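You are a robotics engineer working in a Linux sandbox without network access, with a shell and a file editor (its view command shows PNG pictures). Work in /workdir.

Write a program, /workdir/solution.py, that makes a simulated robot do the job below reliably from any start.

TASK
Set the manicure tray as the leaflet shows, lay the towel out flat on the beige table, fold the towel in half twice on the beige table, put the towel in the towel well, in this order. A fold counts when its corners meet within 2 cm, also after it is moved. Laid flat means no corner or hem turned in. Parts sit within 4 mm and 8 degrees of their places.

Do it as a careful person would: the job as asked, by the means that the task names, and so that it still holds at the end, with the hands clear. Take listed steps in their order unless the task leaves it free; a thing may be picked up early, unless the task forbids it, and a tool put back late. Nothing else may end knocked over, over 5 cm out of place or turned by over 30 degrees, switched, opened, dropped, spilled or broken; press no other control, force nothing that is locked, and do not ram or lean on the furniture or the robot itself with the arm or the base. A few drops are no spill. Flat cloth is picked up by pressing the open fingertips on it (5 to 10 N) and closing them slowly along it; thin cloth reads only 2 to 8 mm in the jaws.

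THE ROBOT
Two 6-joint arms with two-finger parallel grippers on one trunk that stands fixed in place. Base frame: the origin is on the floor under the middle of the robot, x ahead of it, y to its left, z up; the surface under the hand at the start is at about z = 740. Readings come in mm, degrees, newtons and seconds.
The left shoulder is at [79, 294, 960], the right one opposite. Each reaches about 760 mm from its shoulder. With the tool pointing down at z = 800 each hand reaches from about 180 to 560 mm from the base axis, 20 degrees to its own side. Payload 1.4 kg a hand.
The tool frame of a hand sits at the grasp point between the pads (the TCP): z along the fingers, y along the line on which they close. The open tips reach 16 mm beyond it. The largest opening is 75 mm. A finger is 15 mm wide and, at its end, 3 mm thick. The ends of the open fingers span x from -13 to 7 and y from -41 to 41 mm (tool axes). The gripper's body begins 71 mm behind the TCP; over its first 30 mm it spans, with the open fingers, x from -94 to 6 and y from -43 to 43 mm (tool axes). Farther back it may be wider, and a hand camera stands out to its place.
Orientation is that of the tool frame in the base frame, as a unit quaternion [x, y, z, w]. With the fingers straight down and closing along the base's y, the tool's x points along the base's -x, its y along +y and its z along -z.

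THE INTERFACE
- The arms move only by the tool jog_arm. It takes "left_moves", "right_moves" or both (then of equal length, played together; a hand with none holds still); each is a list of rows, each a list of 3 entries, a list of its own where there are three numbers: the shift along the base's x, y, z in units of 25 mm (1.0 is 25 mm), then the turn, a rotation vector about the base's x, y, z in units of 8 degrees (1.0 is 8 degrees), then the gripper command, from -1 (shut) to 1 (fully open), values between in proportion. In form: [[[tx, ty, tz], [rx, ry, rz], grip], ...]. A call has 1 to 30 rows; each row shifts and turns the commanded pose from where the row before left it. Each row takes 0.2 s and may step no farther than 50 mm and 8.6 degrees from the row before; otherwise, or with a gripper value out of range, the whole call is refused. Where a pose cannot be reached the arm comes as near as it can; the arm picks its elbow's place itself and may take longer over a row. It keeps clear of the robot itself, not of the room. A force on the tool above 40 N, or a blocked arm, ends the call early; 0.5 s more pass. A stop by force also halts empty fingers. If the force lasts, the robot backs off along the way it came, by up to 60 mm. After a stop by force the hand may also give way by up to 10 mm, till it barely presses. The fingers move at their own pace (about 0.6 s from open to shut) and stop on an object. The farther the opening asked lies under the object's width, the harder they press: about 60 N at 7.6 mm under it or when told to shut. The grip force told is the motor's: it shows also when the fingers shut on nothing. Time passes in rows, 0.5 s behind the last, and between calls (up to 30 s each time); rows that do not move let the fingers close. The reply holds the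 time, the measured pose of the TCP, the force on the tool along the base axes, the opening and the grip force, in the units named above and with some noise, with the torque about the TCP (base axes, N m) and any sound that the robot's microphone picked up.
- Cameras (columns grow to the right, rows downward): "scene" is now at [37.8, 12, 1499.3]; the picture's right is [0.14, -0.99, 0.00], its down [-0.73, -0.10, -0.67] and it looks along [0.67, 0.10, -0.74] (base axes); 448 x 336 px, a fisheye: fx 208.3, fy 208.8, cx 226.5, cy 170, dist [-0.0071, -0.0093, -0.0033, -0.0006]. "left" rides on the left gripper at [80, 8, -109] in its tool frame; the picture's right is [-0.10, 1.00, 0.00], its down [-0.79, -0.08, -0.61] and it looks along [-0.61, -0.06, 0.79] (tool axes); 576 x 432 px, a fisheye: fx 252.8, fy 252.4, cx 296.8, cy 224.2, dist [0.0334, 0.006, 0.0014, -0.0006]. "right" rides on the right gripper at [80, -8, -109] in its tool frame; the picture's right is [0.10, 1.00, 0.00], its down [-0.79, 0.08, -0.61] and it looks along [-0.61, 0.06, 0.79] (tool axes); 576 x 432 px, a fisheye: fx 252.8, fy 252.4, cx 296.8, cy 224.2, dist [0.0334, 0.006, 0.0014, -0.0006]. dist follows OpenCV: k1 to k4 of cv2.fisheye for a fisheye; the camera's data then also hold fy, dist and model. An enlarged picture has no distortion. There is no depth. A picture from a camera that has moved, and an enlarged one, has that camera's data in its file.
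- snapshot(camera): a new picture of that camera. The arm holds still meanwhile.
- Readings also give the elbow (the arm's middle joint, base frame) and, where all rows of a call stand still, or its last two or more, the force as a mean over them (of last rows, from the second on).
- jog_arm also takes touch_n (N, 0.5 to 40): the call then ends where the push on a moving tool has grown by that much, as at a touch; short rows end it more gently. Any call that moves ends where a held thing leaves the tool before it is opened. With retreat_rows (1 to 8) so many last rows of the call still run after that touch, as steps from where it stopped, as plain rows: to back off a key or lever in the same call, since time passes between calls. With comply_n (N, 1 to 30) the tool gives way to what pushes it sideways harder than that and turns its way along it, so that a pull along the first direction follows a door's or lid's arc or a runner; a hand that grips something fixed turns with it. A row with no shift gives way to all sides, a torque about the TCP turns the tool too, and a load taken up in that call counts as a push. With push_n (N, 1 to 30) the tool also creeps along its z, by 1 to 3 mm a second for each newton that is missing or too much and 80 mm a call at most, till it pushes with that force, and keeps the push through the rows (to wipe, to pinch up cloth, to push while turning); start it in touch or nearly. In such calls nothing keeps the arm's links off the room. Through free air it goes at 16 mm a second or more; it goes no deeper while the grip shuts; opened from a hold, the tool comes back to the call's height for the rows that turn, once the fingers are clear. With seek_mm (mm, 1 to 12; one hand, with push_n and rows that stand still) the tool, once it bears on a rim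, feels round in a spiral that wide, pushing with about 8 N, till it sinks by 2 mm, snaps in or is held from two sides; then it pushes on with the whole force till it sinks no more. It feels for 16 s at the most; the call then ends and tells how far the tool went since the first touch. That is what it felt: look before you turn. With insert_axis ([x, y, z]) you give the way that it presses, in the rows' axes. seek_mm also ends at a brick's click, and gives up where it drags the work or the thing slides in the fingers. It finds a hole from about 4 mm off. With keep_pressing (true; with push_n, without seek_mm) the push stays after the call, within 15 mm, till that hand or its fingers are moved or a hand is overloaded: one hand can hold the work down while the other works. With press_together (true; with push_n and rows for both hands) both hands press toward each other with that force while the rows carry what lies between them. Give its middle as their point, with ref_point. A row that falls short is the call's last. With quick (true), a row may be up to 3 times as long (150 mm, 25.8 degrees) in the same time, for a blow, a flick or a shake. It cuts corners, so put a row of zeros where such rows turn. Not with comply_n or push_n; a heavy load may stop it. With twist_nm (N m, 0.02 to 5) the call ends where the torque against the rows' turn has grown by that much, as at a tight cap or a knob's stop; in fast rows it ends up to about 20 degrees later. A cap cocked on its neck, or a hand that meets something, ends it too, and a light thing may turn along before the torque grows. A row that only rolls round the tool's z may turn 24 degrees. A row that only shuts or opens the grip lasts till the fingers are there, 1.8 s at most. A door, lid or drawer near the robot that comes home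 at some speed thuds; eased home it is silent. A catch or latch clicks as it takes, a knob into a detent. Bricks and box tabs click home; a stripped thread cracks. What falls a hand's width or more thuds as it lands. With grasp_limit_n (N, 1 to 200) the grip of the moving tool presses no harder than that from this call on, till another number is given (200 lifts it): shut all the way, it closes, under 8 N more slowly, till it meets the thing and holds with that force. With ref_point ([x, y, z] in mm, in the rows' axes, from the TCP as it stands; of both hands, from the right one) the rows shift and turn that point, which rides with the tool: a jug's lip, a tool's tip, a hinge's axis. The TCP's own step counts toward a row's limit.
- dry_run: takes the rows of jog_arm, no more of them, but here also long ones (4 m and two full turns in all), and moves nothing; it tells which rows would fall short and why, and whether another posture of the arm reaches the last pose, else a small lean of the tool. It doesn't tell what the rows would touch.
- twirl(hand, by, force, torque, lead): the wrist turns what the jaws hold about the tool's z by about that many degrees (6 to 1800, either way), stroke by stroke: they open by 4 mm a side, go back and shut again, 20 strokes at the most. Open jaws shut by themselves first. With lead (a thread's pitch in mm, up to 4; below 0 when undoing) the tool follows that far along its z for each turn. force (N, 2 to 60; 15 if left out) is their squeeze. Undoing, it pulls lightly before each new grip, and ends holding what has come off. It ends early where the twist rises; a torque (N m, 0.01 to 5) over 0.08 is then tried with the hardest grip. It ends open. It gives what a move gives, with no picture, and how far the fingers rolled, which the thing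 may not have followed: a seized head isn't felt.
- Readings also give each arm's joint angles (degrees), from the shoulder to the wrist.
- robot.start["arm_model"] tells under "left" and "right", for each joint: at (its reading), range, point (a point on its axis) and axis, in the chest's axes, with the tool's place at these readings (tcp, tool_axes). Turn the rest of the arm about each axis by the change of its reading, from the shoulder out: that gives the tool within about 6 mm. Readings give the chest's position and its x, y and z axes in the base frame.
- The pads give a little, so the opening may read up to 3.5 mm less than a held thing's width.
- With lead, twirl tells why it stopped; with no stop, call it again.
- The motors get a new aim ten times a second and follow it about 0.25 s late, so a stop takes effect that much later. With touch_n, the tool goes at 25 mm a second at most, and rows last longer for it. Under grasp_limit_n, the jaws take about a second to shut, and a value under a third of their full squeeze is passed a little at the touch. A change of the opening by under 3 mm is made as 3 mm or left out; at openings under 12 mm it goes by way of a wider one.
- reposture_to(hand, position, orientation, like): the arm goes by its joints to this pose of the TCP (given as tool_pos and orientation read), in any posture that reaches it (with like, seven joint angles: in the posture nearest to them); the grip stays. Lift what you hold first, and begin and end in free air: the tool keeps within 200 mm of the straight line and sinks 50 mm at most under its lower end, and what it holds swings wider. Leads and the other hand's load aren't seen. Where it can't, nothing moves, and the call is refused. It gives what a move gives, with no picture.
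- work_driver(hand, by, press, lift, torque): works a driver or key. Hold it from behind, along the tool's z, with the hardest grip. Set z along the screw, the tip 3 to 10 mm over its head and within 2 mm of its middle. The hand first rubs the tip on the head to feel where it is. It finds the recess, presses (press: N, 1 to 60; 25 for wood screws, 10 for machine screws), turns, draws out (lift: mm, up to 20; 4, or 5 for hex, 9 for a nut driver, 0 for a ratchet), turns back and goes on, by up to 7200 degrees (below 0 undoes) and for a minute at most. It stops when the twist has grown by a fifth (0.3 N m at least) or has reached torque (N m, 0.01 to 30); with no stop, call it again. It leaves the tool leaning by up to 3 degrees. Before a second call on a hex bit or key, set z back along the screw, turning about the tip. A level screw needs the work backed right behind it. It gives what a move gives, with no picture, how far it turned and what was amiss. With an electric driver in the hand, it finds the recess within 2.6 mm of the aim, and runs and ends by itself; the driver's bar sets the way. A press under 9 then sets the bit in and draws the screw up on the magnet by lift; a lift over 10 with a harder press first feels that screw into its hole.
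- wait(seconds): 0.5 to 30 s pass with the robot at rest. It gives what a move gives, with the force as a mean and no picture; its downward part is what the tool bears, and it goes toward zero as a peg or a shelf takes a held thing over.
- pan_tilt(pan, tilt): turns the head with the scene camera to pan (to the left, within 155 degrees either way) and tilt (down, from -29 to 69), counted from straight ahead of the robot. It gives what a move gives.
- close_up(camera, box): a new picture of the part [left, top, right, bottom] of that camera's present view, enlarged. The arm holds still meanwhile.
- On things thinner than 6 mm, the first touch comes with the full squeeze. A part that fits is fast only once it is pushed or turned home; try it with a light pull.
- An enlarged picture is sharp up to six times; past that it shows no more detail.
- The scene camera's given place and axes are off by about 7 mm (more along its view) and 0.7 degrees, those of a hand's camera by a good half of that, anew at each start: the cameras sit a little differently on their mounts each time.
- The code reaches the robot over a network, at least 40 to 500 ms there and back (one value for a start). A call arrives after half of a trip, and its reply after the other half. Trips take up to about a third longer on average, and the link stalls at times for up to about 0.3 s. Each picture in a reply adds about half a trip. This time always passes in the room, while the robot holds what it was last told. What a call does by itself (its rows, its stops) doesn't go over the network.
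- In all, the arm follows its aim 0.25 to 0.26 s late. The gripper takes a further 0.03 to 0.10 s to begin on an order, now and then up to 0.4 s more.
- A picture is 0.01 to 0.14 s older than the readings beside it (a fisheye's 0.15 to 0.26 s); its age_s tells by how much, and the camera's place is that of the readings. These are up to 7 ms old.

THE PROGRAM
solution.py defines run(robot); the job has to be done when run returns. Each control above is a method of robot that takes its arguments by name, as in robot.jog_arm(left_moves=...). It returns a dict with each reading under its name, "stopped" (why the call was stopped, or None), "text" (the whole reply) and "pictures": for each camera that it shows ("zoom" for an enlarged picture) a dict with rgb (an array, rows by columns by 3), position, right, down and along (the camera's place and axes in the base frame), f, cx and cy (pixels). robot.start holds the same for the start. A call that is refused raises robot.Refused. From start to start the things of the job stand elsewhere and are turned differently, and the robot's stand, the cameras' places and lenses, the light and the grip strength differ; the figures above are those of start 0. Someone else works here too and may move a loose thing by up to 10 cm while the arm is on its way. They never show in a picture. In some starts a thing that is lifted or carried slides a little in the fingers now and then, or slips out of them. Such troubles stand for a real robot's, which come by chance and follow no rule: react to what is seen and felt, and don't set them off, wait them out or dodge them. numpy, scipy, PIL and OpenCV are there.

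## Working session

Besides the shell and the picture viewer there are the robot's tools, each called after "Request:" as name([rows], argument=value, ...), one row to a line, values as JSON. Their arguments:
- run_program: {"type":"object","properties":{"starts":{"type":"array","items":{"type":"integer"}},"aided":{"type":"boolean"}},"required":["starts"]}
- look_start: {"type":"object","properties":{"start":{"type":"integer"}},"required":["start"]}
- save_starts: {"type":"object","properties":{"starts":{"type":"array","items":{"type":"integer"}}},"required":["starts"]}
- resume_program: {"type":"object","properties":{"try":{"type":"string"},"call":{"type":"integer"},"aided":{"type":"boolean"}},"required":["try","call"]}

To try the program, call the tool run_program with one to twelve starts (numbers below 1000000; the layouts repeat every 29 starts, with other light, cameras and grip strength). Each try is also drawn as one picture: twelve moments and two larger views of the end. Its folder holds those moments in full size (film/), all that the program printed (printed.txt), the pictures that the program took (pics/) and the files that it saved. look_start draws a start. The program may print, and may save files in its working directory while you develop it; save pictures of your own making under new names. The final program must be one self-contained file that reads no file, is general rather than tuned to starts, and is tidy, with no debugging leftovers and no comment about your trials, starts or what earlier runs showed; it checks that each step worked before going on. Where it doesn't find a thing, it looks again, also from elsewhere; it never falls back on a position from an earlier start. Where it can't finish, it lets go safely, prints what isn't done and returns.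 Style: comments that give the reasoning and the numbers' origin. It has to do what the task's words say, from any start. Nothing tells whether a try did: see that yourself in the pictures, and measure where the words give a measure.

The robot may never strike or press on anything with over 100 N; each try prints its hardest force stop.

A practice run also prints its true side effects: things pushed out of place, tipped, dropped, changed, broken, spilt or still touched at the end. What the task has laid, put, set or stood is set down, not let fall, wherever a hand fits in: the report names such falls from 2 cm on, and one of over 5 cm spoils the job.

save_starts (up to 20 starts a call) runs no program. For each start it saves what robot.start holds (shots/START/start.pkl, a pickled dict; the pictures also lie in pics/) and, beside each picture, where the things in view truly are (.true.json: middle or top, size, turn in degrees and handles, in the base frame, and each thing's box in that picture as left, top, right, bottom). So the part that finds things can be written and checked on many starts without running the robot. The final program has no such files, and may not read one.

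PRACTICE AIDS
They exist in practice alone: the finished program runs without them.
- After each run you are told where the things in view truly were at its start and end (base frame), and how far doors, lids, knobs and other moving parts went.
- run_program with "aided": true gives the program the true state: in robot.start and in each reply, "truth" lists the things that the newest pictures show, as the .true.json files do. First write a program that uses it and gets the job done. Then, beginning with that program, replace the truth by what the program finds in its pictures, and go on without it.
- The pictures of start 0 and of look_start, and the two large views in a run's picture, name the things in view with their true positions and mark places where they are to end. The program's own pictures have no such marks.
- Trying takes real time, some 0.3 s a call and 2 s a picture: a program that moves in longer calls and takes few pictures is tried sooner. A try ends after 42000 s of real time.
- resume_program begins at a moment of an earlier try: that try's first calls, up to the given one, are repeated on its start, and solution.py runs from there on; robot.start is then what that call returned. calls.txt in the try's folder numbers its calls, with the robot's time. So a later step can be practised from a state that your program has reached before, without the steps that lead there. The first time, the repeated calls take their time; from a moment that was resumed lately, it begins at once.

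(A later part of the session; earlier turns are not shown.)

```bash
cd /workdir && cat src/n_towel.py
```

```text
TOWEL_LONG, TOWEL_SHORT = 332.0, 260.0
DEPTH, INSET = 40.0, 15.0                       # a corner is pinned this far behind its hem and from its side
HANG = TOWEL_LONG - DEPTH
TAUT = 4.0                                      # the hands carry a hem this much farther apart than they took it
LEFT_SHOULDER, HEAD, RIGHT_SHOULDER = np.array([[60.0, 300.0], [40.0, 0.0], [60.0, -300.0]])


class Outline:
    """The towel's outline on the table, in mm, with its pointed places."""

    def __init__(self, points):
        self.points = points                    # 1 mm apart, anticlockwise
        self.area = abs(cv2.contourArea(points.astype(np.float32)))
        self.middle = points.mean(0)
        self.heading = 0.0                      # about which way the towel is known to point

    def angles(self, span):
        """The inner angle at each point between the points span mm before and after it."""
        back, on = np.roll(self.points, span, 0) - self.points, np.roll(self.points, -span, 0) - self.points
        return np.degrees(np.arctan2(on[:, 0] * back[:, 1] - on[:, 1] * back[:, 0], (on * back).sum(1))) % 360

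    def tips(self):
        sharp = self.angles(6) + self.angles(10) + self.angles(18)
        least = sharp == ndimage.minimum_filter1d(sharp, 41, mode="wrap")
        return [Tip(self, k) for k in np.nonzero(least & (self.angles(10) < 140))[0]]

    def end(self, way):
        """The tip that lies farthest that way; a sharp one may lie 30 mm short of a blunt one."""
        return max(self.tips() + [Tip(self, (self.points @ way).argmax())], key=lambda tip: tip.xy @ way + 30 * (tip.angle < 110))

    def nearest(self, xy):
        return np.linalg.norm(self.points - xy, axis=1).argmin()

    def edge_hold(self, k):
        """A hold on a straight side, where one layer lies or two."""
        inward = left_of(unit(self.points[(k + 25) % len(self.points)] - self.points[k - 25]))
        return self.points[k] + DEPTH * inward, inward, DEPTH + 14, 1.5, 20

    def stretch(self, first, last):
        """The points from one index on to another."""
        return self.points[np.arange(first, first + (last - first) % len(self.points) + 1) % len(self.points)]

    def bow(self, first, last):
        """How far the outline from one tip on to another strays from the straight line."""
        return np.abs((self.stretch(first.index, last.index) - first.xy) @ left_of(unit(last.xy - first.xy))).max()

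    def rectangle(self):
        """Middle, the axis nearest to the heading, and the sizes along and across it."""
        middle, sizes, turn = cv2.minAreaRect(self.points.astype(np.float32))
        swap = abs(wrap(turn - self.heading, 180)) > 45
        return np.array(middle), rz(self.heading + wrap(turn - self.heading, 90))[:2, 0], np.array(sizes[::-1] if swap else sizes)

    def sides(self):
        """Like rectangle, for a folded towel: the axis is square to the crease at the far side, and the left and
        right sides are as they run in the near half, since the tube at a crease stands 15 mm high and seems to jut out."""
        middle, ahead, (length, width) = self.rectangle()
        u, v = ((self.points - middle) @ np.c_[ahead, left_of(ahead)]).T
        crease = (u > length / 4) & (np.abs(v) < width / 2 - 25)
        ahead = unit(ahead - np.polyfit(v[crease], u[crease], 1)[0] * left_of(ahead))
        u, v = ((self.points - middle) @ np.c_[ahead, left_of(ahead)]).T
        left, right = (np.median(v[(np.abs(u + length / 4 - 8) < length / 4 - 8) & (v * side > 40)]) for side in (1, -1))
        return middle + (left + right) / 2 * left_of(ahead), ahead, np.array([length, left - right])


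class Tip:
    """A pointed place on an outline. It is crisp if two straight hems meet there squarely."""

    def __init__(self, outline, index):
        self.index, self.xy = index, outline.points[index]
        before, after = outline.stretch(index - 45, index - 8), outline.stretch(index + 8, index + 45)
        self.inward = unit(unit(before[20] - self.xy) + unit(after[-21] - self.xy))
        if self.inward @ left_of(after[0] - before[-1]) < 0:
            self.inward = -self.inward
        self.hems = ways = unit(before[:10].mean(0) - before[-10:].mean(0)), unit(after[-10:].mean(0) - after[:10].mean(0))
        self.angle = math.degrees(math.acos(np.clip(ways[0] @ ways[1], -1, 1)))
        blunt = max(abs((self.xy - side.mean(0)) @ left_of(way)) for side, way in zip((before, after), ways))
        self.crisp = bool(abs(self.angle - 90) < 17 and blunt < 5)

    def square_up(self, outline):
        """Takes a curled or blunt tip for a right angle whose second side lies true."""
        side = unit(outline.stretch(self.index + 60, self.index + 80).mean(0) - outline.stretch(self.index + 20, self.index + 40).mean(0))
        self.hems, self.inward, self.crisp = (left_of(side), side), unit(left_of(side) + side), True
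        self.xy = (outline.stretch(self.index - 40, self.index + 40) @ np.transpose(self.hems)).min(0) @ self.hems

    def holds(self):
        """Holds that close across the tip, where it is wider than the open jaws."""
        return [(mm, self.xy + mm * self.inward, left_of(self.inward), 46.0, 0, 90) for mm in (32, 50)]


class Hem:
    """Two corners, in the outline's order, by which the hands can hang the towel up, and the ways to hold each.

    A hold is (inset from the end, place, inward, opening, layers, give). The best ones sweep one layer up from
    the hem of a corner that lies square; the others close on a point near the tip, from any side. Unless the
    corners are opposite ones, the weave runs at 45 degrees to a tip; held otherwise, the towel's side curls in."""

    def __init__(self, first, last, opposite=False):
        self.length = np.linalg.norm(last.xy - first.xy)
        along = (last.xy - first.xy) / self.length
        self.inward, self.ends = left_of(along), []
        for tip, way, (own_way, own_inward) in ((first, along, first.hems[::-1]), (last, -along, last.hems)):
            square = [(mm, tip.xy + DEPTH * own_inward + mm * own_way, own_inward, DEPTH + 14, 1, 30) for mm in (INSET, 30, 48)]
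            weave = self.inward if opposite else unit(tip.inward + (way @ along) * left_of(tip.inward))
            self.ends.append(square * int(tip.crisp and own_way @ way > 0.3) + [(0.7 * hold[0], hold[1], weave, *hold[3:]) for hold in tip.holds()])
        # The right hand takes the end that is nearer to it.
        self.sense = 1 if np.linalg.norm(first.xy - RIGHT_SHOULDER) > np.linalg.norm(last.xy - RIGHT_SHOULDER) else -1
        self.ends = self.ends[::-self.sense]
        self.holds = self.across = self.beside = None
        self.skim = 0.0


def begun_hem(outline):
    """The hem that runs to the left from a heap's nearest corner.

    It is followed for 183 mm, well short of its other corner, where the next hem lies
    beneath. As it may be turned under there, two layers are taken."""
    corner = outline.end(np.array([-1.0, 0.0]))
    before = np.linalg.norm(outline.stretch(corner.index + 1, corner.index)[::-1] - corner.xy, axis=1)
    end = Tip(outline, (corner.index - (before > min(183, before.max() - 5)).argmax()) % len(before))
    if not corner.crisp:
        corner.square_up(outline)
    hem = Hem(end, corner)
    hem.ends[int(hem.sense > 0)] = [(TOWEL_SHORT - 1.08 * hem.length, end.xy + 30 * hem.inward, hem.inward, 58.0, 2, 30)]
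    return hem


def hems_from(outline, corner):
    """The hems from a known corner to the crisp tips that point at it, the shortest first."""
    tips = [tip for tip in outline.tips() if tip.crisp and 190 < np.linalg.norm(tip.xy - corner.xy) < TOWEL_LONG + 20
            and max(way @ unit(corner.xy - tip.xy) for way in tip.hems) > 0.8]
    hems = [Hem(tip, corner) if tip.inward @ left_of(corner.xy - tip.xy) > 0 else Hem(corner, tip) for tip in tips]
    return sorted(hems, key=lambda hem: hem.length)


def part_hems(outline):
    """The short hems that face the robot from a crisp corner, the longest first.

    Where one bends off before its other corner, or that is hard to get at, up to 120 mm of it may hang loose."""
    hems, bends = [], outline.angles(15) < 148
    for corner in [tip for tip in outline.tips() if tip.crisp]:
        hems += [hem for hem in hems_from(outline, corner) if hem.length < TOWEL_SHORT - 28]
        for way in (1, -1):
            run = (corner.index + way * np.arange(TOWEL_SHORT + 15, dtype=int)) % len(bends)
            shows = 40 + bends[run[40:]].argmax()
            hem = Hem(*(corner, Tip(outline, run[shows]))[::way])
            spans = [mm for mm in (shows - 15, shows - 45, shows - 75) if 140 <= mm <= TOWEL_SHORT - INSET]
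            hem.ends[int(hem.sense != way)] = [(TOWEL_SHORT - mm, outline.points[run[mm]] + DEPTH * hem.inward, hem.inward, DEPTH + 14, 1, 30)
                                               for mm in spans]
            hems += [hem] * bool(spans)
    return sorted((hem for hem in hems if hem.inward[0] > 0.7), key=lambda hem: -hem.length)


def whole_hems(outline):
    """The short hems that show from corner to corner, the nearest first. A wavy one is up to 28 mm shorter."""
    tips = [tip for tip in outline.tips() if tip.crisp]
    hems = [Hem(a, b) for a in tips for b in tips if -28 < np.linalg.norm(a.xy - b.xy) - TOWEL_SHORT < 22
            and outline.bow(a, b) < 22 and a.hems[1] @ unit(b.xy - a.xy) > 0.85 and b.hems[0] @ unit(a.xy - b.xy) > 0.85]
    return sorted(hems, key=lambda hem: -hem.inward[0])


class Site:
    """A place for the flat towel: its near right corner, and the ways along and across it."""

    def __init__(self, origin, ahead):
        self.origin, self.ahead, self.left = np.array(origin), np.array(ahead), left_of(ahead)

    def at(self, along, across):
        return self.origin + along * self.ahead + across * self.left

    def reach(self, radius):
        """How far along the right hem the right hand gets, within this radius of its shoulder."""
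        d = self.at(0, INSET) - RIGHT_SHOULDER
        return math.sqrt(max(radius ** 2 - (d @ self.left) ** 2, 0.0)) - d @ self.ahead


def sites(rig, length):
    """Sites between the tray and the wall with their costs, the best first.

    They are turned so that the right hand reaches along all of one: it gets 740 mm from its
    shoulder in the air, and 650 mm on the table."""
    x, y, turn = combinations(np.arange(230, 365, 10.0), np.arange(0, 340, 8.0), np.arange(-20, 11, 5.0))
    axes, origin = rz(turn), np.c_[x, y, np.full(len(x), CLOTH_Z)]

    def place(along, across):
        return origin + along * axes[..., 0] + across * axes[..., 1]

    border = np.array([place(u, 0) for u in range(0, length + 1, 30)] + [place(u, v) for u in (0, length) for v in range(0, 261, 52)])
    things = np.min([solid.distance(border) for name, solid in rig.room.solids.items() if name != "wall"], (0, 1))
    front, wall = border[..., 0].min(0) - rig.front, rig.side - border[..., 1].max(0)
    short = [(740 - np.linalg.norm(place(length, INSET)[:, :2] - RIGHT_SHOULDER, axis=1), 1.0), (things - 30, 0.4), (front - 28, 0.5),
             (630 - np.linalg.norm(place(DEPTH, INSET)[:, :2] - RIGHT_SHOULDER, axis=1), 2.0), (wall - 50, np.where(x < rig.front + 215, 1.0, 0.3)),
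             (things - 10, 20.0), (front - 12, 5.0), (wall - 10, 5.0), (x - 245, 0.3), (-turn, 0.5 * (length > TOWEL_LONG))]
    cost = 0.3 * np.abs(turn) + 0.05 * x + 0.01 * y - sum(weight * np.minimum(room, 0) for room, weight in short)
    return [(cost[k], Site(origin[k, :2], axes[k, :2, 0])) for k in np.argsort(cost)[:200]]


class Towel:
    def __init__(self, rig):
        self.rig, self.hands = rig, ClothHands(rig)
        self.left, self.right = rig.arms["left"], rig.arms["right"]
        self.site = self.patch = self.plan = None

    def choose_site(self):
        """A site at which both hands can take the near corners, even if these land 15 mm off."""
        best = np.inf, None
        for cost, site in sites(self.rig, 360):
            for arm, across in ((self.right, INSET), (self.left, TOWEL_SHORT - INSET)):
                for along, off in ((DEPTH - 15, -8), (DEPTH + 15, 15)):
                    ways = cost < best[0] and self.hands.pinches(arm, site.at(along, across + off), site.ahead, DEPTH + 14, 1, 30)
                    cost += 0.1 * ways[0].cost if ways else 40
            best = min(best, (cost, site), key=lambda choice: choice[0])
        return best[1]

    @staticmethod
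    def purple(rgb, table):
        c = log_colour(rgb) - table
        return np.minimum(c[..., 2] - c[..., 1], 3 * (c[..., 0] - c[..., 1]) + 0.3)

    def look(self):
        self.rig.rest_both()
        return self.rig.look_round(self.see)

    def rough_plan(self):
        return Plan(self.rig.overview(), (100, -700), (950, 640), CLOTH_Z, 4.0)

    def see(self):
        rig, plan = self.rig, self.rough_plan()
        self.patch = self.purple(plan.rgb, rig.table_colour()) > 0.25
        rough = self.outline(plan, rig.table_colour()).points
        low, high = rough.min(0) - 25, rough.max(0) + 25
        view = rig.close_view(np.array([[x, y, CLOTH_Z] for x in (low[0], high[0]) for y in (low[1], high[1])]), 0)
        self.plan = Plan(view, low, high, CLOTH_Z - 1, 0.7)
        return self.outline(self.plan, rig.table_colour())

    def still_there(self):
        """Raises if over 15 square cm of purple now show more than 16 mm from where it was seen."""
        now = self.purple(self.rough_plan().rgb, self.rig.table_colour()) > 0.4
        if (ndimage.binary_opening(now, iterations=2) & ~ndimage.binary_dilation(self.patch, iterations=4)).sum() > 95:
            raise Trouble("the towel has been moved")

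    def outline(self, plan, table):
        """The outline of the largest purple patch, drawn half way between its colour and the table's."""
        score = cv2.GaussianBlur(self.purple(plan.rgb, table) * plan.seen, (0, 0), 0.8)
        level = 0.5 * np.median(score[score > 0.3]) if (score > 0.3).any() else 1.0
        rings = cv2.findContours((score > level).astype(np.uint8), cv2.RETR_EXTERNAL, cv2.CHAIN_APPROX_NONE)[0]
        ring = max(rings, key=cv2.contourArea, default=None)
        if ring is None or cv2.contourArea(ring) * plan.mm ** 2 < 2000:
            raise Trouble("the towel is not in view")
        ring = ring[:, 0] if cv2.contourArea(ring, oriented=True) > 0 else ring[::-1, 0]
        ring = ndimage.gaussian_filter1d(plan.to_mm(ring), 1.2, axis=0, mode="wrap")
        along = np.r_[0, np.cumsum(np.linalg.norm(np.diff(np.vstack([ring, ring[:1]]), axis=0), axis=1))]
        return Outline(np.array([np.interp(np.arange(0, along[-1]), along[:-1], c, period=along[-1]) for c in ring.T]).T)

    def set_back(self, outline, corner, along, outward):
        """How far the top layer's edge lies behind the outermost one, beside a corner of the folded towel.

        Its shadow ends in the innermost rise of light; with none in sight, the edges are flush."""
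        u, v = ((outline.points - corner) @ np.c_[along, outward]).T
< truncated lines 261-268 >
...(corner - HEAD) @ outward / 750 - 1.7

    def is_flat(self, outline):
        sizes = np.sort(outline.rectangle()[2])
        return (sum(tip.crisp for tip in outline.tips()) == 4 and outline.area > 0.92 * sizes.prod()
                and outline.area > 0.955 * TOWEL_LONG * TOWEL_SHORT and outline.points[:, 0].min() > self.rig.front + 5)

    def plan_hem(self, hem, site=None):
        """Picks a hold for each hand such that both fit at once; tells whether there is such a pair."""
        site, hands = site or self.site, self.hands
        goals = [(site.at(DEPTH + 15, across), hem.sense * site.ahead) for across in (INSET, TOWEL_SHORT - INSET)]
        best = np.inf
        for right_inset, *right in hem.ends[0]:
            # The best pinch at each pitch: the steeper ones leave the left hand more room.
            for pinch in list({way.pitch: way for way in hands.pinches(self.right, *right, goals[0], (), hem.skim)[::-1]}.values())[::-1]:
                joints = [self.right.inverse(*pose) for pose in (pinch.hover(), pinch.pose(10.0))]
                centres, radii = arm_shapes(self.right, joints, pinch.opening)
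                shapes = [(centres[:, k], radii + 3) for k in (0, 1)]
                for left_inset, *left in hem.ends[1]:
                    # Each mm of cloth that hangs beyond a hand counts like one of crowding.
                    cost = pinch.cost + 2 * (right_inset + left_inset) + 60 * ((not right[3]) + (not left[3]))
                    ways = hands.pinches(self.left, *left, goals[1], shapes, hem.skim) if cost + 8 < best else []
                    if ways and cost + ways[0].cost < best:
                        best, hem.beside = cost + ways[0].cost, shapes
                        hem.holds = {self.right: (*right, goals[0]), self.left: (*left, goals[1])}
                        hem.across = {self.right: right_inset, self.left: TOWEL_SHORT + TAUT - left_inset}
        return best < np.inf

    def take_hem(self, hem):
        self.hands.take(self.left, *hem.holds[self.left], hem.beside, self.still_there, hem.skim)
        self.hands.take(self.right, *hem.holds[self.right], check=self.still_there, skim=hem.skim)
        self.hands.carry({arm: [self.hands.holding(arm) + 60 * UP] for arm in hem.holds}, 22)

    def carry_hem(self, hem, way, step, level=0, still=2, site=None):
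        """Both hands take the held hem through points given as (along the site, height)."""
        site = site or self.site
        ways = {arm: np.array([at(site.at(along, hem.across[arm]), TABLE_Z + height)
                               for along, height in way]) for arm in (self.right, self.left)}
        # High up, the left hand has to pass the window sill.
        high = (ways[self.left][:, 2] > 900) & (ways[self.left][:, 0] < self.rig.front + 290)
        ways[self.left][high, 1] = np.minimum(ways[self.left][high, 1], self.rig.side - 66)
        self.hands.carry(ways, step, {arm: hem.sense * site.ahead for arm in ways}, level, still)

    def lay_down(self, hem, hang, overrun=110.0):
        """Lays what hangs from both hands toward the robot, dragging it a little to smooth it.

        If the right hand cannot begin far enough out, they end up to overrun mm nearer, or a pleat would stay."""
        far = min(hang + 95, self.site.reach(738))
        end = DEPTH + 2 - np.clip(hang + 63 - far, 0, overrun)
        self.carry_hem(hem, [(far / 2, HANG + 55), (far, hang + 40)], 24, still=4)
        self.carry_hem(hem, [(far - 5, hang + 10), (far - 150, hang - 55), (end + 58, 70), (end, DROP)], 16, 1)
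        self.hands.settle()
        self.hands.let_go({self.right: -self.site.ahead, self.left: -self.site.ahead})

    def lay_flat(self, hem):
        self.take_hem(hem)
        self.lay_down(hem, HANG)

    def lay_across(self, hem):
        """Hangs the towel from any two corners and lays it down: then a hem runs ahead from the right one."""
        self.take_hem(hem)
        span = np.linalg.norm(self.hands.holding(self.left) - self.hands.holding(self.right))
        hem.across = {self.right: 25.0, self.left: min(35 + span, max(self.rig.side - 60 - self.site.origin[1], 245))}
        self.lay_down(hem, 265.0, 0.0)

    def turn_over(self, hem):
        """Hangs the towel from a short hem and lays it away from the robot: the free hem comes to lie near.

        The way falls slowly at first, so that the free hem trails and is not overrun."""
        self.take_hem(hem)
        self.carry_hem(hem, [(40, HANG + 60), (-20, HANG + 60)], 24, still=4)
        far, end = min(HANG + 20, self.site.reach(730)), min(HANG + 20, self.site.reach(675))
        self.carry_hem(hem, [(-10, HANG + 25), (180, HANG - 50), (far, max(60, HANG + 60 - far)), (end, 16)], 16, 1)
        self.hands.let_go({self.right: self.site.ahead, self.left: self.site.ahead}, 40.0)

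    def pull(self, hold, way, turn):
        """The left hand drags the towel along the table by one hold, and turns with it."""
        arm, inward = self.left, rz(turn)[:2, :2] @ hold[1]
        self.hands.take(arm, *hold, check=self.still_there)
        start = self.hands.holding(arm)[:2]
        self.hands.carry({arm: [at(start + 15 * unit(way), TABLE_Z + 22), at(start + way, TABLE_Z + DROP)]}, 14, {arm: inward}, 1)
        self.hands.let_go({arm: -inward * (hold[3] > 0)})

    def crowding(self, points, room, front):
        """By how many mm these points (any number of sets) lack so much room to things, and to the table's front."""
        rig, raised = self.rig, np.concatenate([points, np.full_like(points[..., :1], CLOTH_Z)], -1)
        things = np.min([solid.distance(raised) for solid in rig.room.solids.values()], 0)
        return np.maximum(np.maximum(room - things, rig.front + front - points[..., 0]), 0).max(-1)

    def out_of_reach(self, ends):
        """Roughly by how many mm two hands fail to get at these pairs of points."""
        ends = np.stack([ends, ends[..., ::-1, :]])
        right, left = ends[..., 0, :], ends[..., 1, :]
        lacks = [np.linalg.norm(right - RIGHT_SHOULDER, axis=-1) - 590, np.linalg.norm(left - LEFT_SHOULDER, axis=-1) - 560,
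                 255 - np.linalg.norm(left - LEFT_SHOULDER, axis=-1), 285 - ends[..., 0].min(-1),
                 2 * (np.abs(wrap(direction(left - right) - 65)) - 45)]
        return (np.maximum(lacks, 0).sum(0) + 2.5 * self.crowding(ends, 60, 55)).min(0)

    def plan_shift(self, outline, hem):
        """The pull that brings the hem best within reach of both hands, or None.

        The towel slides as one sheet, and the point that trails is its centre of percussion."""
        ends = np.array([end[0][1] for end in hem.ends])
        gyration = np.mean(np.sum((outline.points - outline.middle) ** 2, 1)) / 2
        holds = [hold[1:] for end in hem.ends for hold in end[:2]]
        holds += [outline.edge_hold(k) for k in np.nonzero(outline.angles(45) > 160)[0][::35]]
        holds = [(hold, outline.middle - r * gyration / (r @ r)) for hold in holds for r in [hold[0] - outline.middle]]
        askew, length = combinations(np.arange(-60, 61, 10.0), np.arange(30, 201, 15.0))
        best = self.out_of_reach(ends) + 2 * self.crowding(outline.points[::20], 15, 15) - 5, None
        for hold, trailing in holds:
            lever = hold[0] - trailing
            ways = length[:, None] * (rz(askew)[:, :2, :2] @ unit(lever))
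            turns = askew - 2 * np.degrees(np.arctan(np.tan(np.radians(askew / 2)) * np.exp(-length / np.linalg.norm(lever))))
            moved = (hold[0] + ways)[:, None] + (np.vstack([ends, hold[0], outline.points[::20]]) - hold[0]) @ rz(-turns)[:, :2, :2]
            cost = (self.out_of_reach(moved[:, :2]) + self.crowding(moved[:, 2:3], 60, 45) + 2 * self.crowding(moved[:, 3:], 15, 15)
                    + np.maximum(np.linalg.norm(moved[:, 2] - LEFT_SHOULDER, axis=1) - 600, 0) + 0.06 * length + 0.1 * np.abs(askew))
            k = cost.argmin()
            ways_in = cost[k] < best[0] and self.hands.pinches(self.left, *hold)
            if ways_in and cost[k] + 0.1 * ways_in[0].cost < best[0]:
                best = cost[k] + 0.1 * ways_in[0].cost, (hold, ways[k], turns[k])
        return best[1]

    def shift(self, *pull):
        self.pull(*pull)

    def plan_smooth(self, outline):
        """A pull by one short hem: away from the robot if the towel lies near, else back to the site."""
        middle, ahead, (length, _) = outline.rectangle()
        short = self.site.at(length / 2 + 35, TOWEL_SHORT / 2) - middle
        way = short if short @ ahead < -45 else ahead * np.clip(2 * (TOWEL_LONG - length) + 60, 70, 115)
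        return outline.edge_hold(outline.nearest(middle + ahead * np.sign(way @ ahead) * length / 2)), way, 0.0

    def smooth(self, *pull):
        """Drags a towel that is nearly flat: pleats, waves and rolled hems behind the hand run out."""
        self.pull(*pull)

    def draw_out(self, hold, skim=0.0):
        """Hangs the towel from one point and lays it toward the robot. What hung lowest, and now trails, is a corner.

        The hanging cone is stiff and slants by up to 170 mm the way it lay, so the hand turns it to point ahead."""
        arm, site = self.left, self.site
        far, turned = site.at(min(400, 690 - site.origin[0]), 150), {arm: site.left}
        self.hands.take(arm, *hold, (site.at(200, 100), site.left), check=self.still_there, skim=skim)
        start = self.hands.holding(arm)
        # From the tray it goes sideways first, so that it does not sweep over the parts.
        way = [at(site.at(100, 150), TABLE_Z + 420)] * self.hands.on_tray + [at(far, TABLE_Z + 420)]
        self.hands.carry({arm: [start + 60 * UP, at(0.7 * start + 0.3 * way[0], TABLE_Z + 340)] + way}, 26, turned, still=4)
        way = [at(far - 90 * site.ahead, TABLE_Z + 290), at(site.at(105, 65), TABLE_Z + 80), at(site.at(55, 50), TABLE_Z + 22)]
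        self.hands.carry({arm: way}, 20, turned)
        self.hands.let_go({arm: -site.ahead}, 40.0, 12.0)

    def draw_corner(self, hold, skim=0.0):
        """The same by a corner, so that the opposite corner trails."""
        self.draw_out(hold, skim)

    def next_step(self, outline, done, folded):
        """What the towel's outline allows next, and with what; done are the steps so far, None for a failed one.

        A pinch on a heap takes all the layers under it, so only tips are pinched, and each step bares those for the
        next: any tip, a corner, two opposite corners, the corners of a long hem, of a short one, and of the other short one."""
        last, ahead = done[-1] if done else None, self.site.ahead
        hung = [step for step in done if step not in (None, self.shift, self.smooth)]
        if (hung[-1:] == [self.lay_flat] and self.lay_flat in done[-2:] and not self.is_flat(outline)
                and outline.area > max(0.6 * TOWEL_LONG * TOWEL_SHORT, 0.8 * outline.rectangle()[2].prod())):
            pull = self.plan_smooth(outline)
            if last != self.smooth or pull[1] @ ahead < 0:
                return self.smooth, pull
        hems = whole_hems(outline) * (done[-2:] != [None] * 2 and not folded)
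        for hem in hems:
            if self.plan_hem(hem):
                if hem.sense > 0 and all(hold[3] for hold in hem.holds.values()) and (hung[-2:] != [self.lay_flat] * 2 or self.is_flat(outline)):
                    return self.lay_flat, (hem,)
                if done[-3:] != [self.turn_over] * 3:
                    return self.turn_over, (hem,)
        # Only after these steps, and in the heap as it is found, is the near hem known to be a short one.
        if (hung[-1:] in ([], [self.turn_over], [self.lay_flat]) and hung[-3:] != [self.turn_over] * 3 and done[-2:] != [None] * 2
                and outline.area > 0.5 * TOWEL_LONG * TOWEL_SHORT):
            for hem in part_hems(outline):
                if self.plan_hem(hem):
                    return self.turn_over, (hem,)
        pull = hems and outline.area > 0.5 * TOWEL_LONG * TOWEL_SHORT and done[-3:] != [self.shift] * 3 and self.plan_shift(outline, hems[0])
        if pull:
            return self.shift, pull
        if not folded and len(done) < 3 and set(done) <= {None, self.shift}:
            hem = begun_hem(outline)
            if self.plan_hem(hem):
                return self.turn_over, (hem,)
            # The corner is out of the right hand's reach, or lies on the tray: it trails when the hem is drawn away.
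            corner, hold, goal = hem.ends[0][-1][1], hem.ends[1][0][1:], self.site.at(130, 225)
            if self.hands.pinches(self.left, *hold):
                return self.shift, (hold, goal - hold[0], wrap(direction(goal - corner) - direction(hold[0] - corner)))
        if last in (self.draw_corner, self.lay_across) and done[-3:] != [self.lay_across] * 3:
            corner = outline.end(-ahead - 0.7 * self.site.left)
            hems = hems_from(outline, corner)
            for hem in hems + [Hem(corner, outline.end(ahead), last == self.draw_corner)]:
                if hem.length > 190 and self.plan_hem(hem):
                    # Bowed, a long hem still spans 285 mm.
                    return self.turn_over if hem in hems and hem.length < 274 else self.lay_across, (hem,)
        tips = sorted(outline.tips(), key=lambda tip: -np.linalg.norm(tip.xy - outline.middle))
        corners = [outline.end(ahead)] * (last in (self.draw_out, self.draw_corner)) + [tip for tip in tips if tip.crisp] * (not folded)
        choices = [(step, hold) for step, some in ((self.draw_corner, corners), (self.draw_out, tips)) for tip in some
                   for hold in [hold[1:] for hold in tip.holds() if self.hands.pinches(self.left, *hold[1:])][:1]]
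        choices.append((self.draw_out, (outline.middle, self.site.left, 60.0, 0, 90)))
        # After each failed step the next hold is tried.
        failed = len(done) - max((k + 1 for k, step in enumerate(done) if step), default=0)
        step, hold = choices[failed % len(choices)]
        return step, (hold,)

    def put_down(self):
        """After a mishap: lowers what is still held on to the table, and lets go."""
        for arm in list(self.hands.held):
            if arm.opening < EMPTY:
                self.hands.let_go({arm: np.zeros(2)}, 40.0)
        held = list(self.hands.held)
        if held and max(self.hands.holding(arm)[2] for arm in held) > TABLE_Z + 80:
            if len(held) == 2:
                self.hands.let_go({held.pop(held.index(self.right)): np.zeros(2)}, 40.0)
            arm, end = held[0], self.site.at(60, 90 if held[0] is self.left else 30)
            self.rig.go_rest("right" if arm is self.left else "left")
            height = self.hands.holding(arm)[2] - TABLE_Z
            far = end + self.site.ahead * min(height, 200)
            self.hands.carry({arm: [at(far, TABLE_Z + max(height, 60)), at(end, TABLE_Z + 20)]}, 20)
        if held:
            self.hands.let_go({arm: np.zeros(2) for arm in held}, 40.0)
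```

```bash
cd /workdir && cat src/o_fold.py
```

```text
# Length and width of the towel folded once and twice, with the layers' thickness and the tubes at the creases.
FOLDED = {1: (175.0, 270.0), 2: (182.0, 142.0)}
# In the second fold the inner layer needs 22 mm less cloth: half a turn round a layer and the air beside it.
# So that this does not add up at one corner, the first fold lays its hem half of that toward the side that stays.
SHIFT = 11.0
EDGE_DEPTH = 44.0                               # the second fold pins both layers this far from their edge
PILE_DEPTH = 58.0                               # four layers need this much to buckle up between the fingers
PILE_SHIFT = 15.0                               # the pile is held this far from its middle line, toward its corners
# The way down into the well, back from its end and up, in lengths of what hangs from the hand. The pile is
# laid on the rim and drawn in over it, which runs the slack out of the upper layers.
LANDING = (1.5, 1.45), (1.5, 1.04), (1.27, 0.8), (0.7, 0.22), (0, 0)
MOST_STEPS = 80                                 # five steps do it if all goes well


class Folding:
    """Folds the flat towel twice and puts it in the well.

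    Each flap is let go a little above the layer under it: there the pinched loop springs
    open freely, while on the cloth it would stay as a wave or drag that layer along."""

    def __init__(self, setting):
        self.setting, self.rig, self.towel = setting, setting.rig, Towel(setting.rig)
        self.hands, self.arm = self.towel.hands, self.towel.left
        self.folds, self.redone, self.aim, self.heading, self.true, self.opened = 0, 0, SHIFT, 0.0, False, False
        self.tray = self.well = self.to_holes = self.side = self.site = self.far_edge = None

    def follow_tray(self):
        """Looks whether the tray is still in its place, and lays the work out anew if it is not."""
        self.rig.rest_both()
        with contextlib.suppress(Trouble):
            self.setting.follow_tray()
        if self.tray is None or np.abs(wrap(self.rig.tray - self.tray)).max() > 8:
            self.tray, self.towel.site = self.rig.tray, self.towel.choose_site()
            self.side, self.site = self.choose_site()
        R, p = tray_pose(self.rig.tray)
        self.well, self.to_holes = (p + R @ at(WELL_CENTRE, 0))[:2], R[:2, 1]

    def edge_hold(self, side, middle, ahead, length, width):
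        """Where the second fold takes the left edge (side 1) or the right one: both layers, near its middle."""
        outward = side * left_of(ahead)
        return middle + (70 - length / 2) * ahead + (width / 2 - EDGE_DEPTH) * outward, -outward, EDGE_DEPTH + 14, 2, 10

    def choose_site(self):
        """The side at which the second fold starts, and a site with room for that even if the towel lands 12 mm off."""
        best = np.inf, 1, self.towel.site
        for cost, site in sites(self.rig, 210):
            for side in (1, -1):
                total = cost + 0.5 * max(290 - site.origin[0], 0)
                for off in (12, 0):
                    ways = total < best[0] and self.hands.pinches(self.arm, *self.edge_hold(side, site.at(100, 130 + side * off), site.ahead, 172, 266))
                    total += 0.12 * ways[0].cost if ways else 50 if off else np.inf
                best = min(best, (total, side, site), key=lambda choice: choice[0])
        return best[1:]

    def count_folds(self, outline):
        """Only a towel that has been laid flat and folded counts; a heap may have the same outline."""
        sizes = outline.rectangle()[2]
        like = [times for times, size in FOLDED.items() if np.abs(sizes - size).max() < 24 and outline.area > 0.8 * sizes.prod()]
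        return like[0] if like and self.folds else 0

    def near_corner(self, outline, side):
        """The folded towel's near left corner (side 1) or its near right one, and the ways ahead and outward there."""
        middle, ahead, (length, width) = outline.rectangle()
        return middle - length / 2 * ahead + width / 2 * side * left_of(ahead), ahead, side * left_of(ahead)

    def first_fold_error(self, outline):
        """By how many mm the upper hem is shifted too far, from the towel's width and from the strip that it bares.

        Flush layers look 260 mm wide, and 3.5 mm more if the upper one stands out on the left, away from the head."""
        stands_out = 1.2 * (outline.sides()[2][1] - 261.7 + 1.7 * self.side)
        return (stands_out + self.towel.set_back(outline, *self.near_corner(outline, self.side)) + 2) / 2 - SHIFT

    def second_fold_gap(self, outline):
        """About how far apart the four corners lie, by the top layer's two edges and by how far the flap has overshot."""
        corner, ahead, outward = self.near_corner(outline, -self.side)
        edges = self.towel.set_back(outline, corner, ahead, outward), self.towel.set_back(outline, corner, -outward, -ahead) - 1
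        # Layers that lie askew also show in the outline: it fills 93 in 100 of its rectangle if true, and 90 at a gap of 20 mm.
        gaps = [np.linalg.norm(np.maximum(edges, 0)) - 0.5, 200 * (1 - outline.area / outline.rectangle()[2].prod())]
        if self.far_edge is not None:
            # The pinch draws the whole towel 6 mm its way, and that edge stood out by half the shift before.
            gaps.append((outline.points[outline.nearest(self.far_edge + 10 * outward)] - self.far_edge) @ outward + 6 + SHIFT / 2)
        return max(gaps)

    def is_true(self, outline):
        """Whether the corners meet with a margin for the next move. Each fold that is made anew is judged more mildly."""
        if np.abs(outline.rectangle()[2] - FOLDED[self.folds]).max() > 14:
            return False
        if self.folds == 2:
            # In the well the edges show less clearly, and taking the towel out again may upset the parts.
            return self.second_fold_gap(outline) < (22 if self.hands.on_tray else min(18 + 0.4 * self.redone, 20))
        error = self.first_fold_error(outline)
        if abs(error) < 5.8 + 0.6 * self.redone:
            return True
        # About half of such an error comes from the arms' postures, and would come again.
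        self.aim = np.clip(self.aim - error / 2, SHIFT - 5, SHIFT + 5)
        return False

    def unfolding(self, outline):
        """The step that opens the towel by its top layer alone, and with what; None if the hands cannot get at that.

        A loose layer is 6 mm thick, and the outer finger keeps some mm clear of those that are to stay."""
        corner, ahead, outward = self.near_corner(outline, -self.side)
        holds = [[(mm, corner + (DEPTH + 5) * ahead - across * outward, ahead, DEPTH + 19, 2 * self.folds, 30)
                  for mm in (18, 32, 48) for across in [abs(end - mm) + 4 + 12 * (self.folds == 2)]] for end in (0, TOWEL_SHORT - 4)]
        if self.folds == 2:
            holds = [hold[1:] for hold in holds[0] if self.hands.pinches(self.arm, *hold[1:])]
            return holds and (self.towel.draw_corner, (holds[0], 24.0))
        hem = Hem(outline.end(left_of(ahead) - ahead), outline.end(-left_of(ahead) - ahead))
        hem.ends, hem.skim = holds[::self.side], 10.5
        return self.towel.plan_hem(hem) and (self.towel.lay_flat, (hem,))

    def in_well(self, outline):
        """Whether the outline passes the well's rim by under 12 mm. At the rim's height it is a fortieth nearer to the head."""
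        points = outline.points - (outline.points - HEAD) / 40 - self.well
        return (np.abs(points @ np.c_[left_of(self.to_holes), self.to_holes]) < WELL_HALF + 12).all()

    def first_fold(self, hem):
        """Hangs the towel from its near hem, lays its lower half down, and brings the held hem back to the free one."""
        towel, site = self.towel, self.site
        towel.take_hem(hem)
        towel.carry_hem(hem, [(40, HANG + 45), (-10, HANG + 45)], 24, still=4, site=site)
        # The way goes a little too far at first, so that the free hem is drawn out flat.
        towel.carry_hem(hem, [(0, HANG + 10), (70, HANG - 10), (140, HANG - 55), (225, 122), (205, 132)], 14, 1, site=site)
        # The left upper arm may hide the free hem's left corner, so the hem is followed from the right one.
        outline = towel.see()
        corner = outline.end(-site.ahead - site.left)
        side = outline.stretch(corner.index - 220, corner.index - 15)
        across = unit(side[:60].mean(0) - side[-60:].mean(0))
        if not corner.crisp or np.ptp(side @ left_of(across)) > 9 or across @ site.left < 0.95:
            towel.lay_down(hem, HANG)
            raise Trouble("the free hem has not come down flat")
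        # Pinched corners land 6 mm to the left of where they are aimed.
        landed = Site(side.mean(0) + ((corner.xy - side.mean(0)) @ across - 6 - self.aim * self.side) * across, -left_of(across))
        self.folds = 1
        # A taut hem would make the corners jump as they are let go.
        hem.across[towel.left] -= TAUT
        towel.carry_hem(hem, [(166, 130), (104, 86), (DEPTH - 1, DROP)], 10, 1, site=landed)
        self.hands.settle()
        self.hands.let_go({arm: -landed.ahead for arm in hem.holds})

    def second_fold(self, outline):
        """Takes both layers at a side edge, near their corners, and lays them over on the other edge."""
        middle, ahead, (length, width) = outline.sides()
        # Where the tray or the wall leaves the outer finger no room, the hand tries nearer to the corners, or farther off.
        holds = [self.edge_hold(self.side, middle + mm * ahead, ahead, length, width) for mm in (0, -15, -30, 20)]
        hold = next((hold for hold in holds if self.hands.pinches(self.arm, *hold)), holds[0][:4] + (20,))
        outward, reach = -hold[1], width / 2 - EDGE_DEPTH
        near = hold[0] - reach * outward
        self.hands.take(self.arm, *hold, check=self.towel.still_there)
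        self.far_edge = outline.points[outline.nearest(middle + (22 - length / 2) * ahead - width / 2 * outward)]
        # The inner layers stand out, and seen from the head, more so on the left; the outer one is aimed short of them.
        short = 12.5 - 2.5 * self.side
        # Up and down at about 45 degrees the flap hangs slack and pulls at nothing.
        way = [(0.8 * reach, 30), (0, reach + 14), (short - 6 - 0.55 * reach, 0.45 * reach + 30), (short - reach, 44)]
        self.hands.carry({self.arm: [at(near + s * outward, TABLE_Z + z) for s, z in way]}, 10, {self.arm: -outward}, 2)
        self.hands.settle()
        self.hands.set_down(self.arm, at(near + way[-1][0] * outward, TABLE_Z + 4 * LAYER), outward)

    def put_in_well(self, outline):
        """Carries the towel by its four hems, which keeps them in place, and lets its far end come down first and trail."""
        hands, floor = self.hands, TABLE_Z + TRAY_FLOOR
        middle, ahead, (length, _) = outline.rectangle()
        lever, hang, landings = length / 2 - PILE_DEPTH, length - PILE_DEPTH, []
        hold = middle - lever * ahead - PILE_SHIFT * self.side * left_of(ahead), ahead, PILE_DEPTH + 15, 4.7, 10
        for lead in (left_of(self.to_holes), -left_of(self.to_holes)):
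            goal = self.well + (lever - 3) * lead + PILE_SHIFT * self.side * left_of(lead)
            way = [at(goal - back * hang * lead, floor + up * hang + 36) for back, up in LANDING]
            # The right arm has to pass over the parts, so it is only taken where it reaches much better.
            for arm, shoulder, cost in ((self.towel.left, LEFT_SHOULDER, 0), (self.towel.right, RIGHT_SHOULDER, 20)):
                end = max(way[1:], key=lambda point: np.linalg.norm(point[:2] - shoulder)), -lead
                landings.append((cost + min((pinch.cost for pinch in hands.pinches(arm, *hold, end)), default=np.inf), arm, way, end))
        landings.sort(key=lambda landing: landing[0])
        _, arm, _, end = landings[0]
        hands.take(arm, *hold, end, check=self.towel.still_there)
        over = hold[0] + 0.6 * hang * ahead
        hands.carry({arm: [at(hold[0] + 10 * ahead, TABLE_Z + 50), at(over, TABLE_Z + hang + 15), at(over, TABLE_Z + hang + 90)]}, 14, {arm: ahead}, 2)
        for way, (_, inward) in [landing[2:] for landing in landings if landing[1] is arm]:
            with contextlib.suppress(NoWay):
                hands.carry({arm: way[:1]}, 14, {arm: inward}, 2)
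                hands.carry({arm: way[1:]}, 12, {arm: inward}, 2, exact=True)
                self.heading = direction(inward)
                # Bearing on one finger, the soft wrist gives way by some 12 mm, which would push slack into the top layer.
                return hands.set_down(arm, at(way[-1], floor + 4.7 * LAYER), inward, 12.0, ("tray",))
        hands.carry({arm: [at(over, TABLE_Z + hang + 50), at(hold[0] - 20 * ahead, TABLE_Z + 36)]}, 12, {arm: ahead}, 2)
        hands.let_go({arm: -ahead})
        raise Trouble("the hand finds no way into the well")

    def choose(self, outline, done):
        """The next step, and with what; None once the towel is to stay in the well."""
        towel = self.towel
        on_tray = self.hands.on_tray = bool(self.rig.room.floor(outline.middle, 0.0) > TABLE_Z)
        outline.heading = self.heading * on_tray
        opening = self.folds > 0 and done[-1] in (towel.lay_flat, towel.draw_corner)
        folded, self.folds = self.folds > 0 and not opening, self.count_folds(outline)
        # A towel that still looks folded after it was opened has a corner caught underneath.
        self.opened = self.folds > 0 and (opening or self.opened)
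        if self.folds:
            stuck = self.opened or done[-4:] == [None] * 4 or (on_tray and not self.in_well(outline))
            self.true = not self.opened and self.is_true(outline)
            back = (stuck or not self.true) and done[-6:] != [None] * 6 and self.unfolding(outline)
            # Folding anew takes up to 25 steps.
            if self.in_well(outline) and (not back or len(done) > MOST_STEPS - 25):
                return None
            self.far_edge, self.redone = None, self.redone + bool(back)
            if back:
                return back
            if not stuck:
                return self.second_fold if self.folds == 1 else self.put_in_well, (outline,)
        step, arguments = towel.next_step(outline, done, folded or self.opened or on_tray)
        if step == towel.lay_flat and towel.is_flat(outline) and towel.plan_hem(*arguments, self.site):
            return self.first_fold, arguments
        return step, arguments

    def finish(self):
        """Looks, and takes the step that what it sees calls for, till the towel is in the well.

        Tells whether its corners are seen to meet there."""
        towel, done = self.towel, []
        while len(done) < MOST_STEPS and done[-14:] != [None] * 14:
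            try:
                self.follow_tray()
                choice = self.choose(towel.look(), done)
                if not choice:
                    return self.true
                step, arguments = choice
                step(*arguments)
                done.append(step)
            except Trouble as trouble:
                print("Towel:", trouble)
                done.append(None)
                with contextlib.suppress(Trouble):
                    towel.put_down()
            if self.hands.held:
                raise Trouble("the towel cannot be laid down again")
        raise Trouble("the towel would not lie flat and fold")
```

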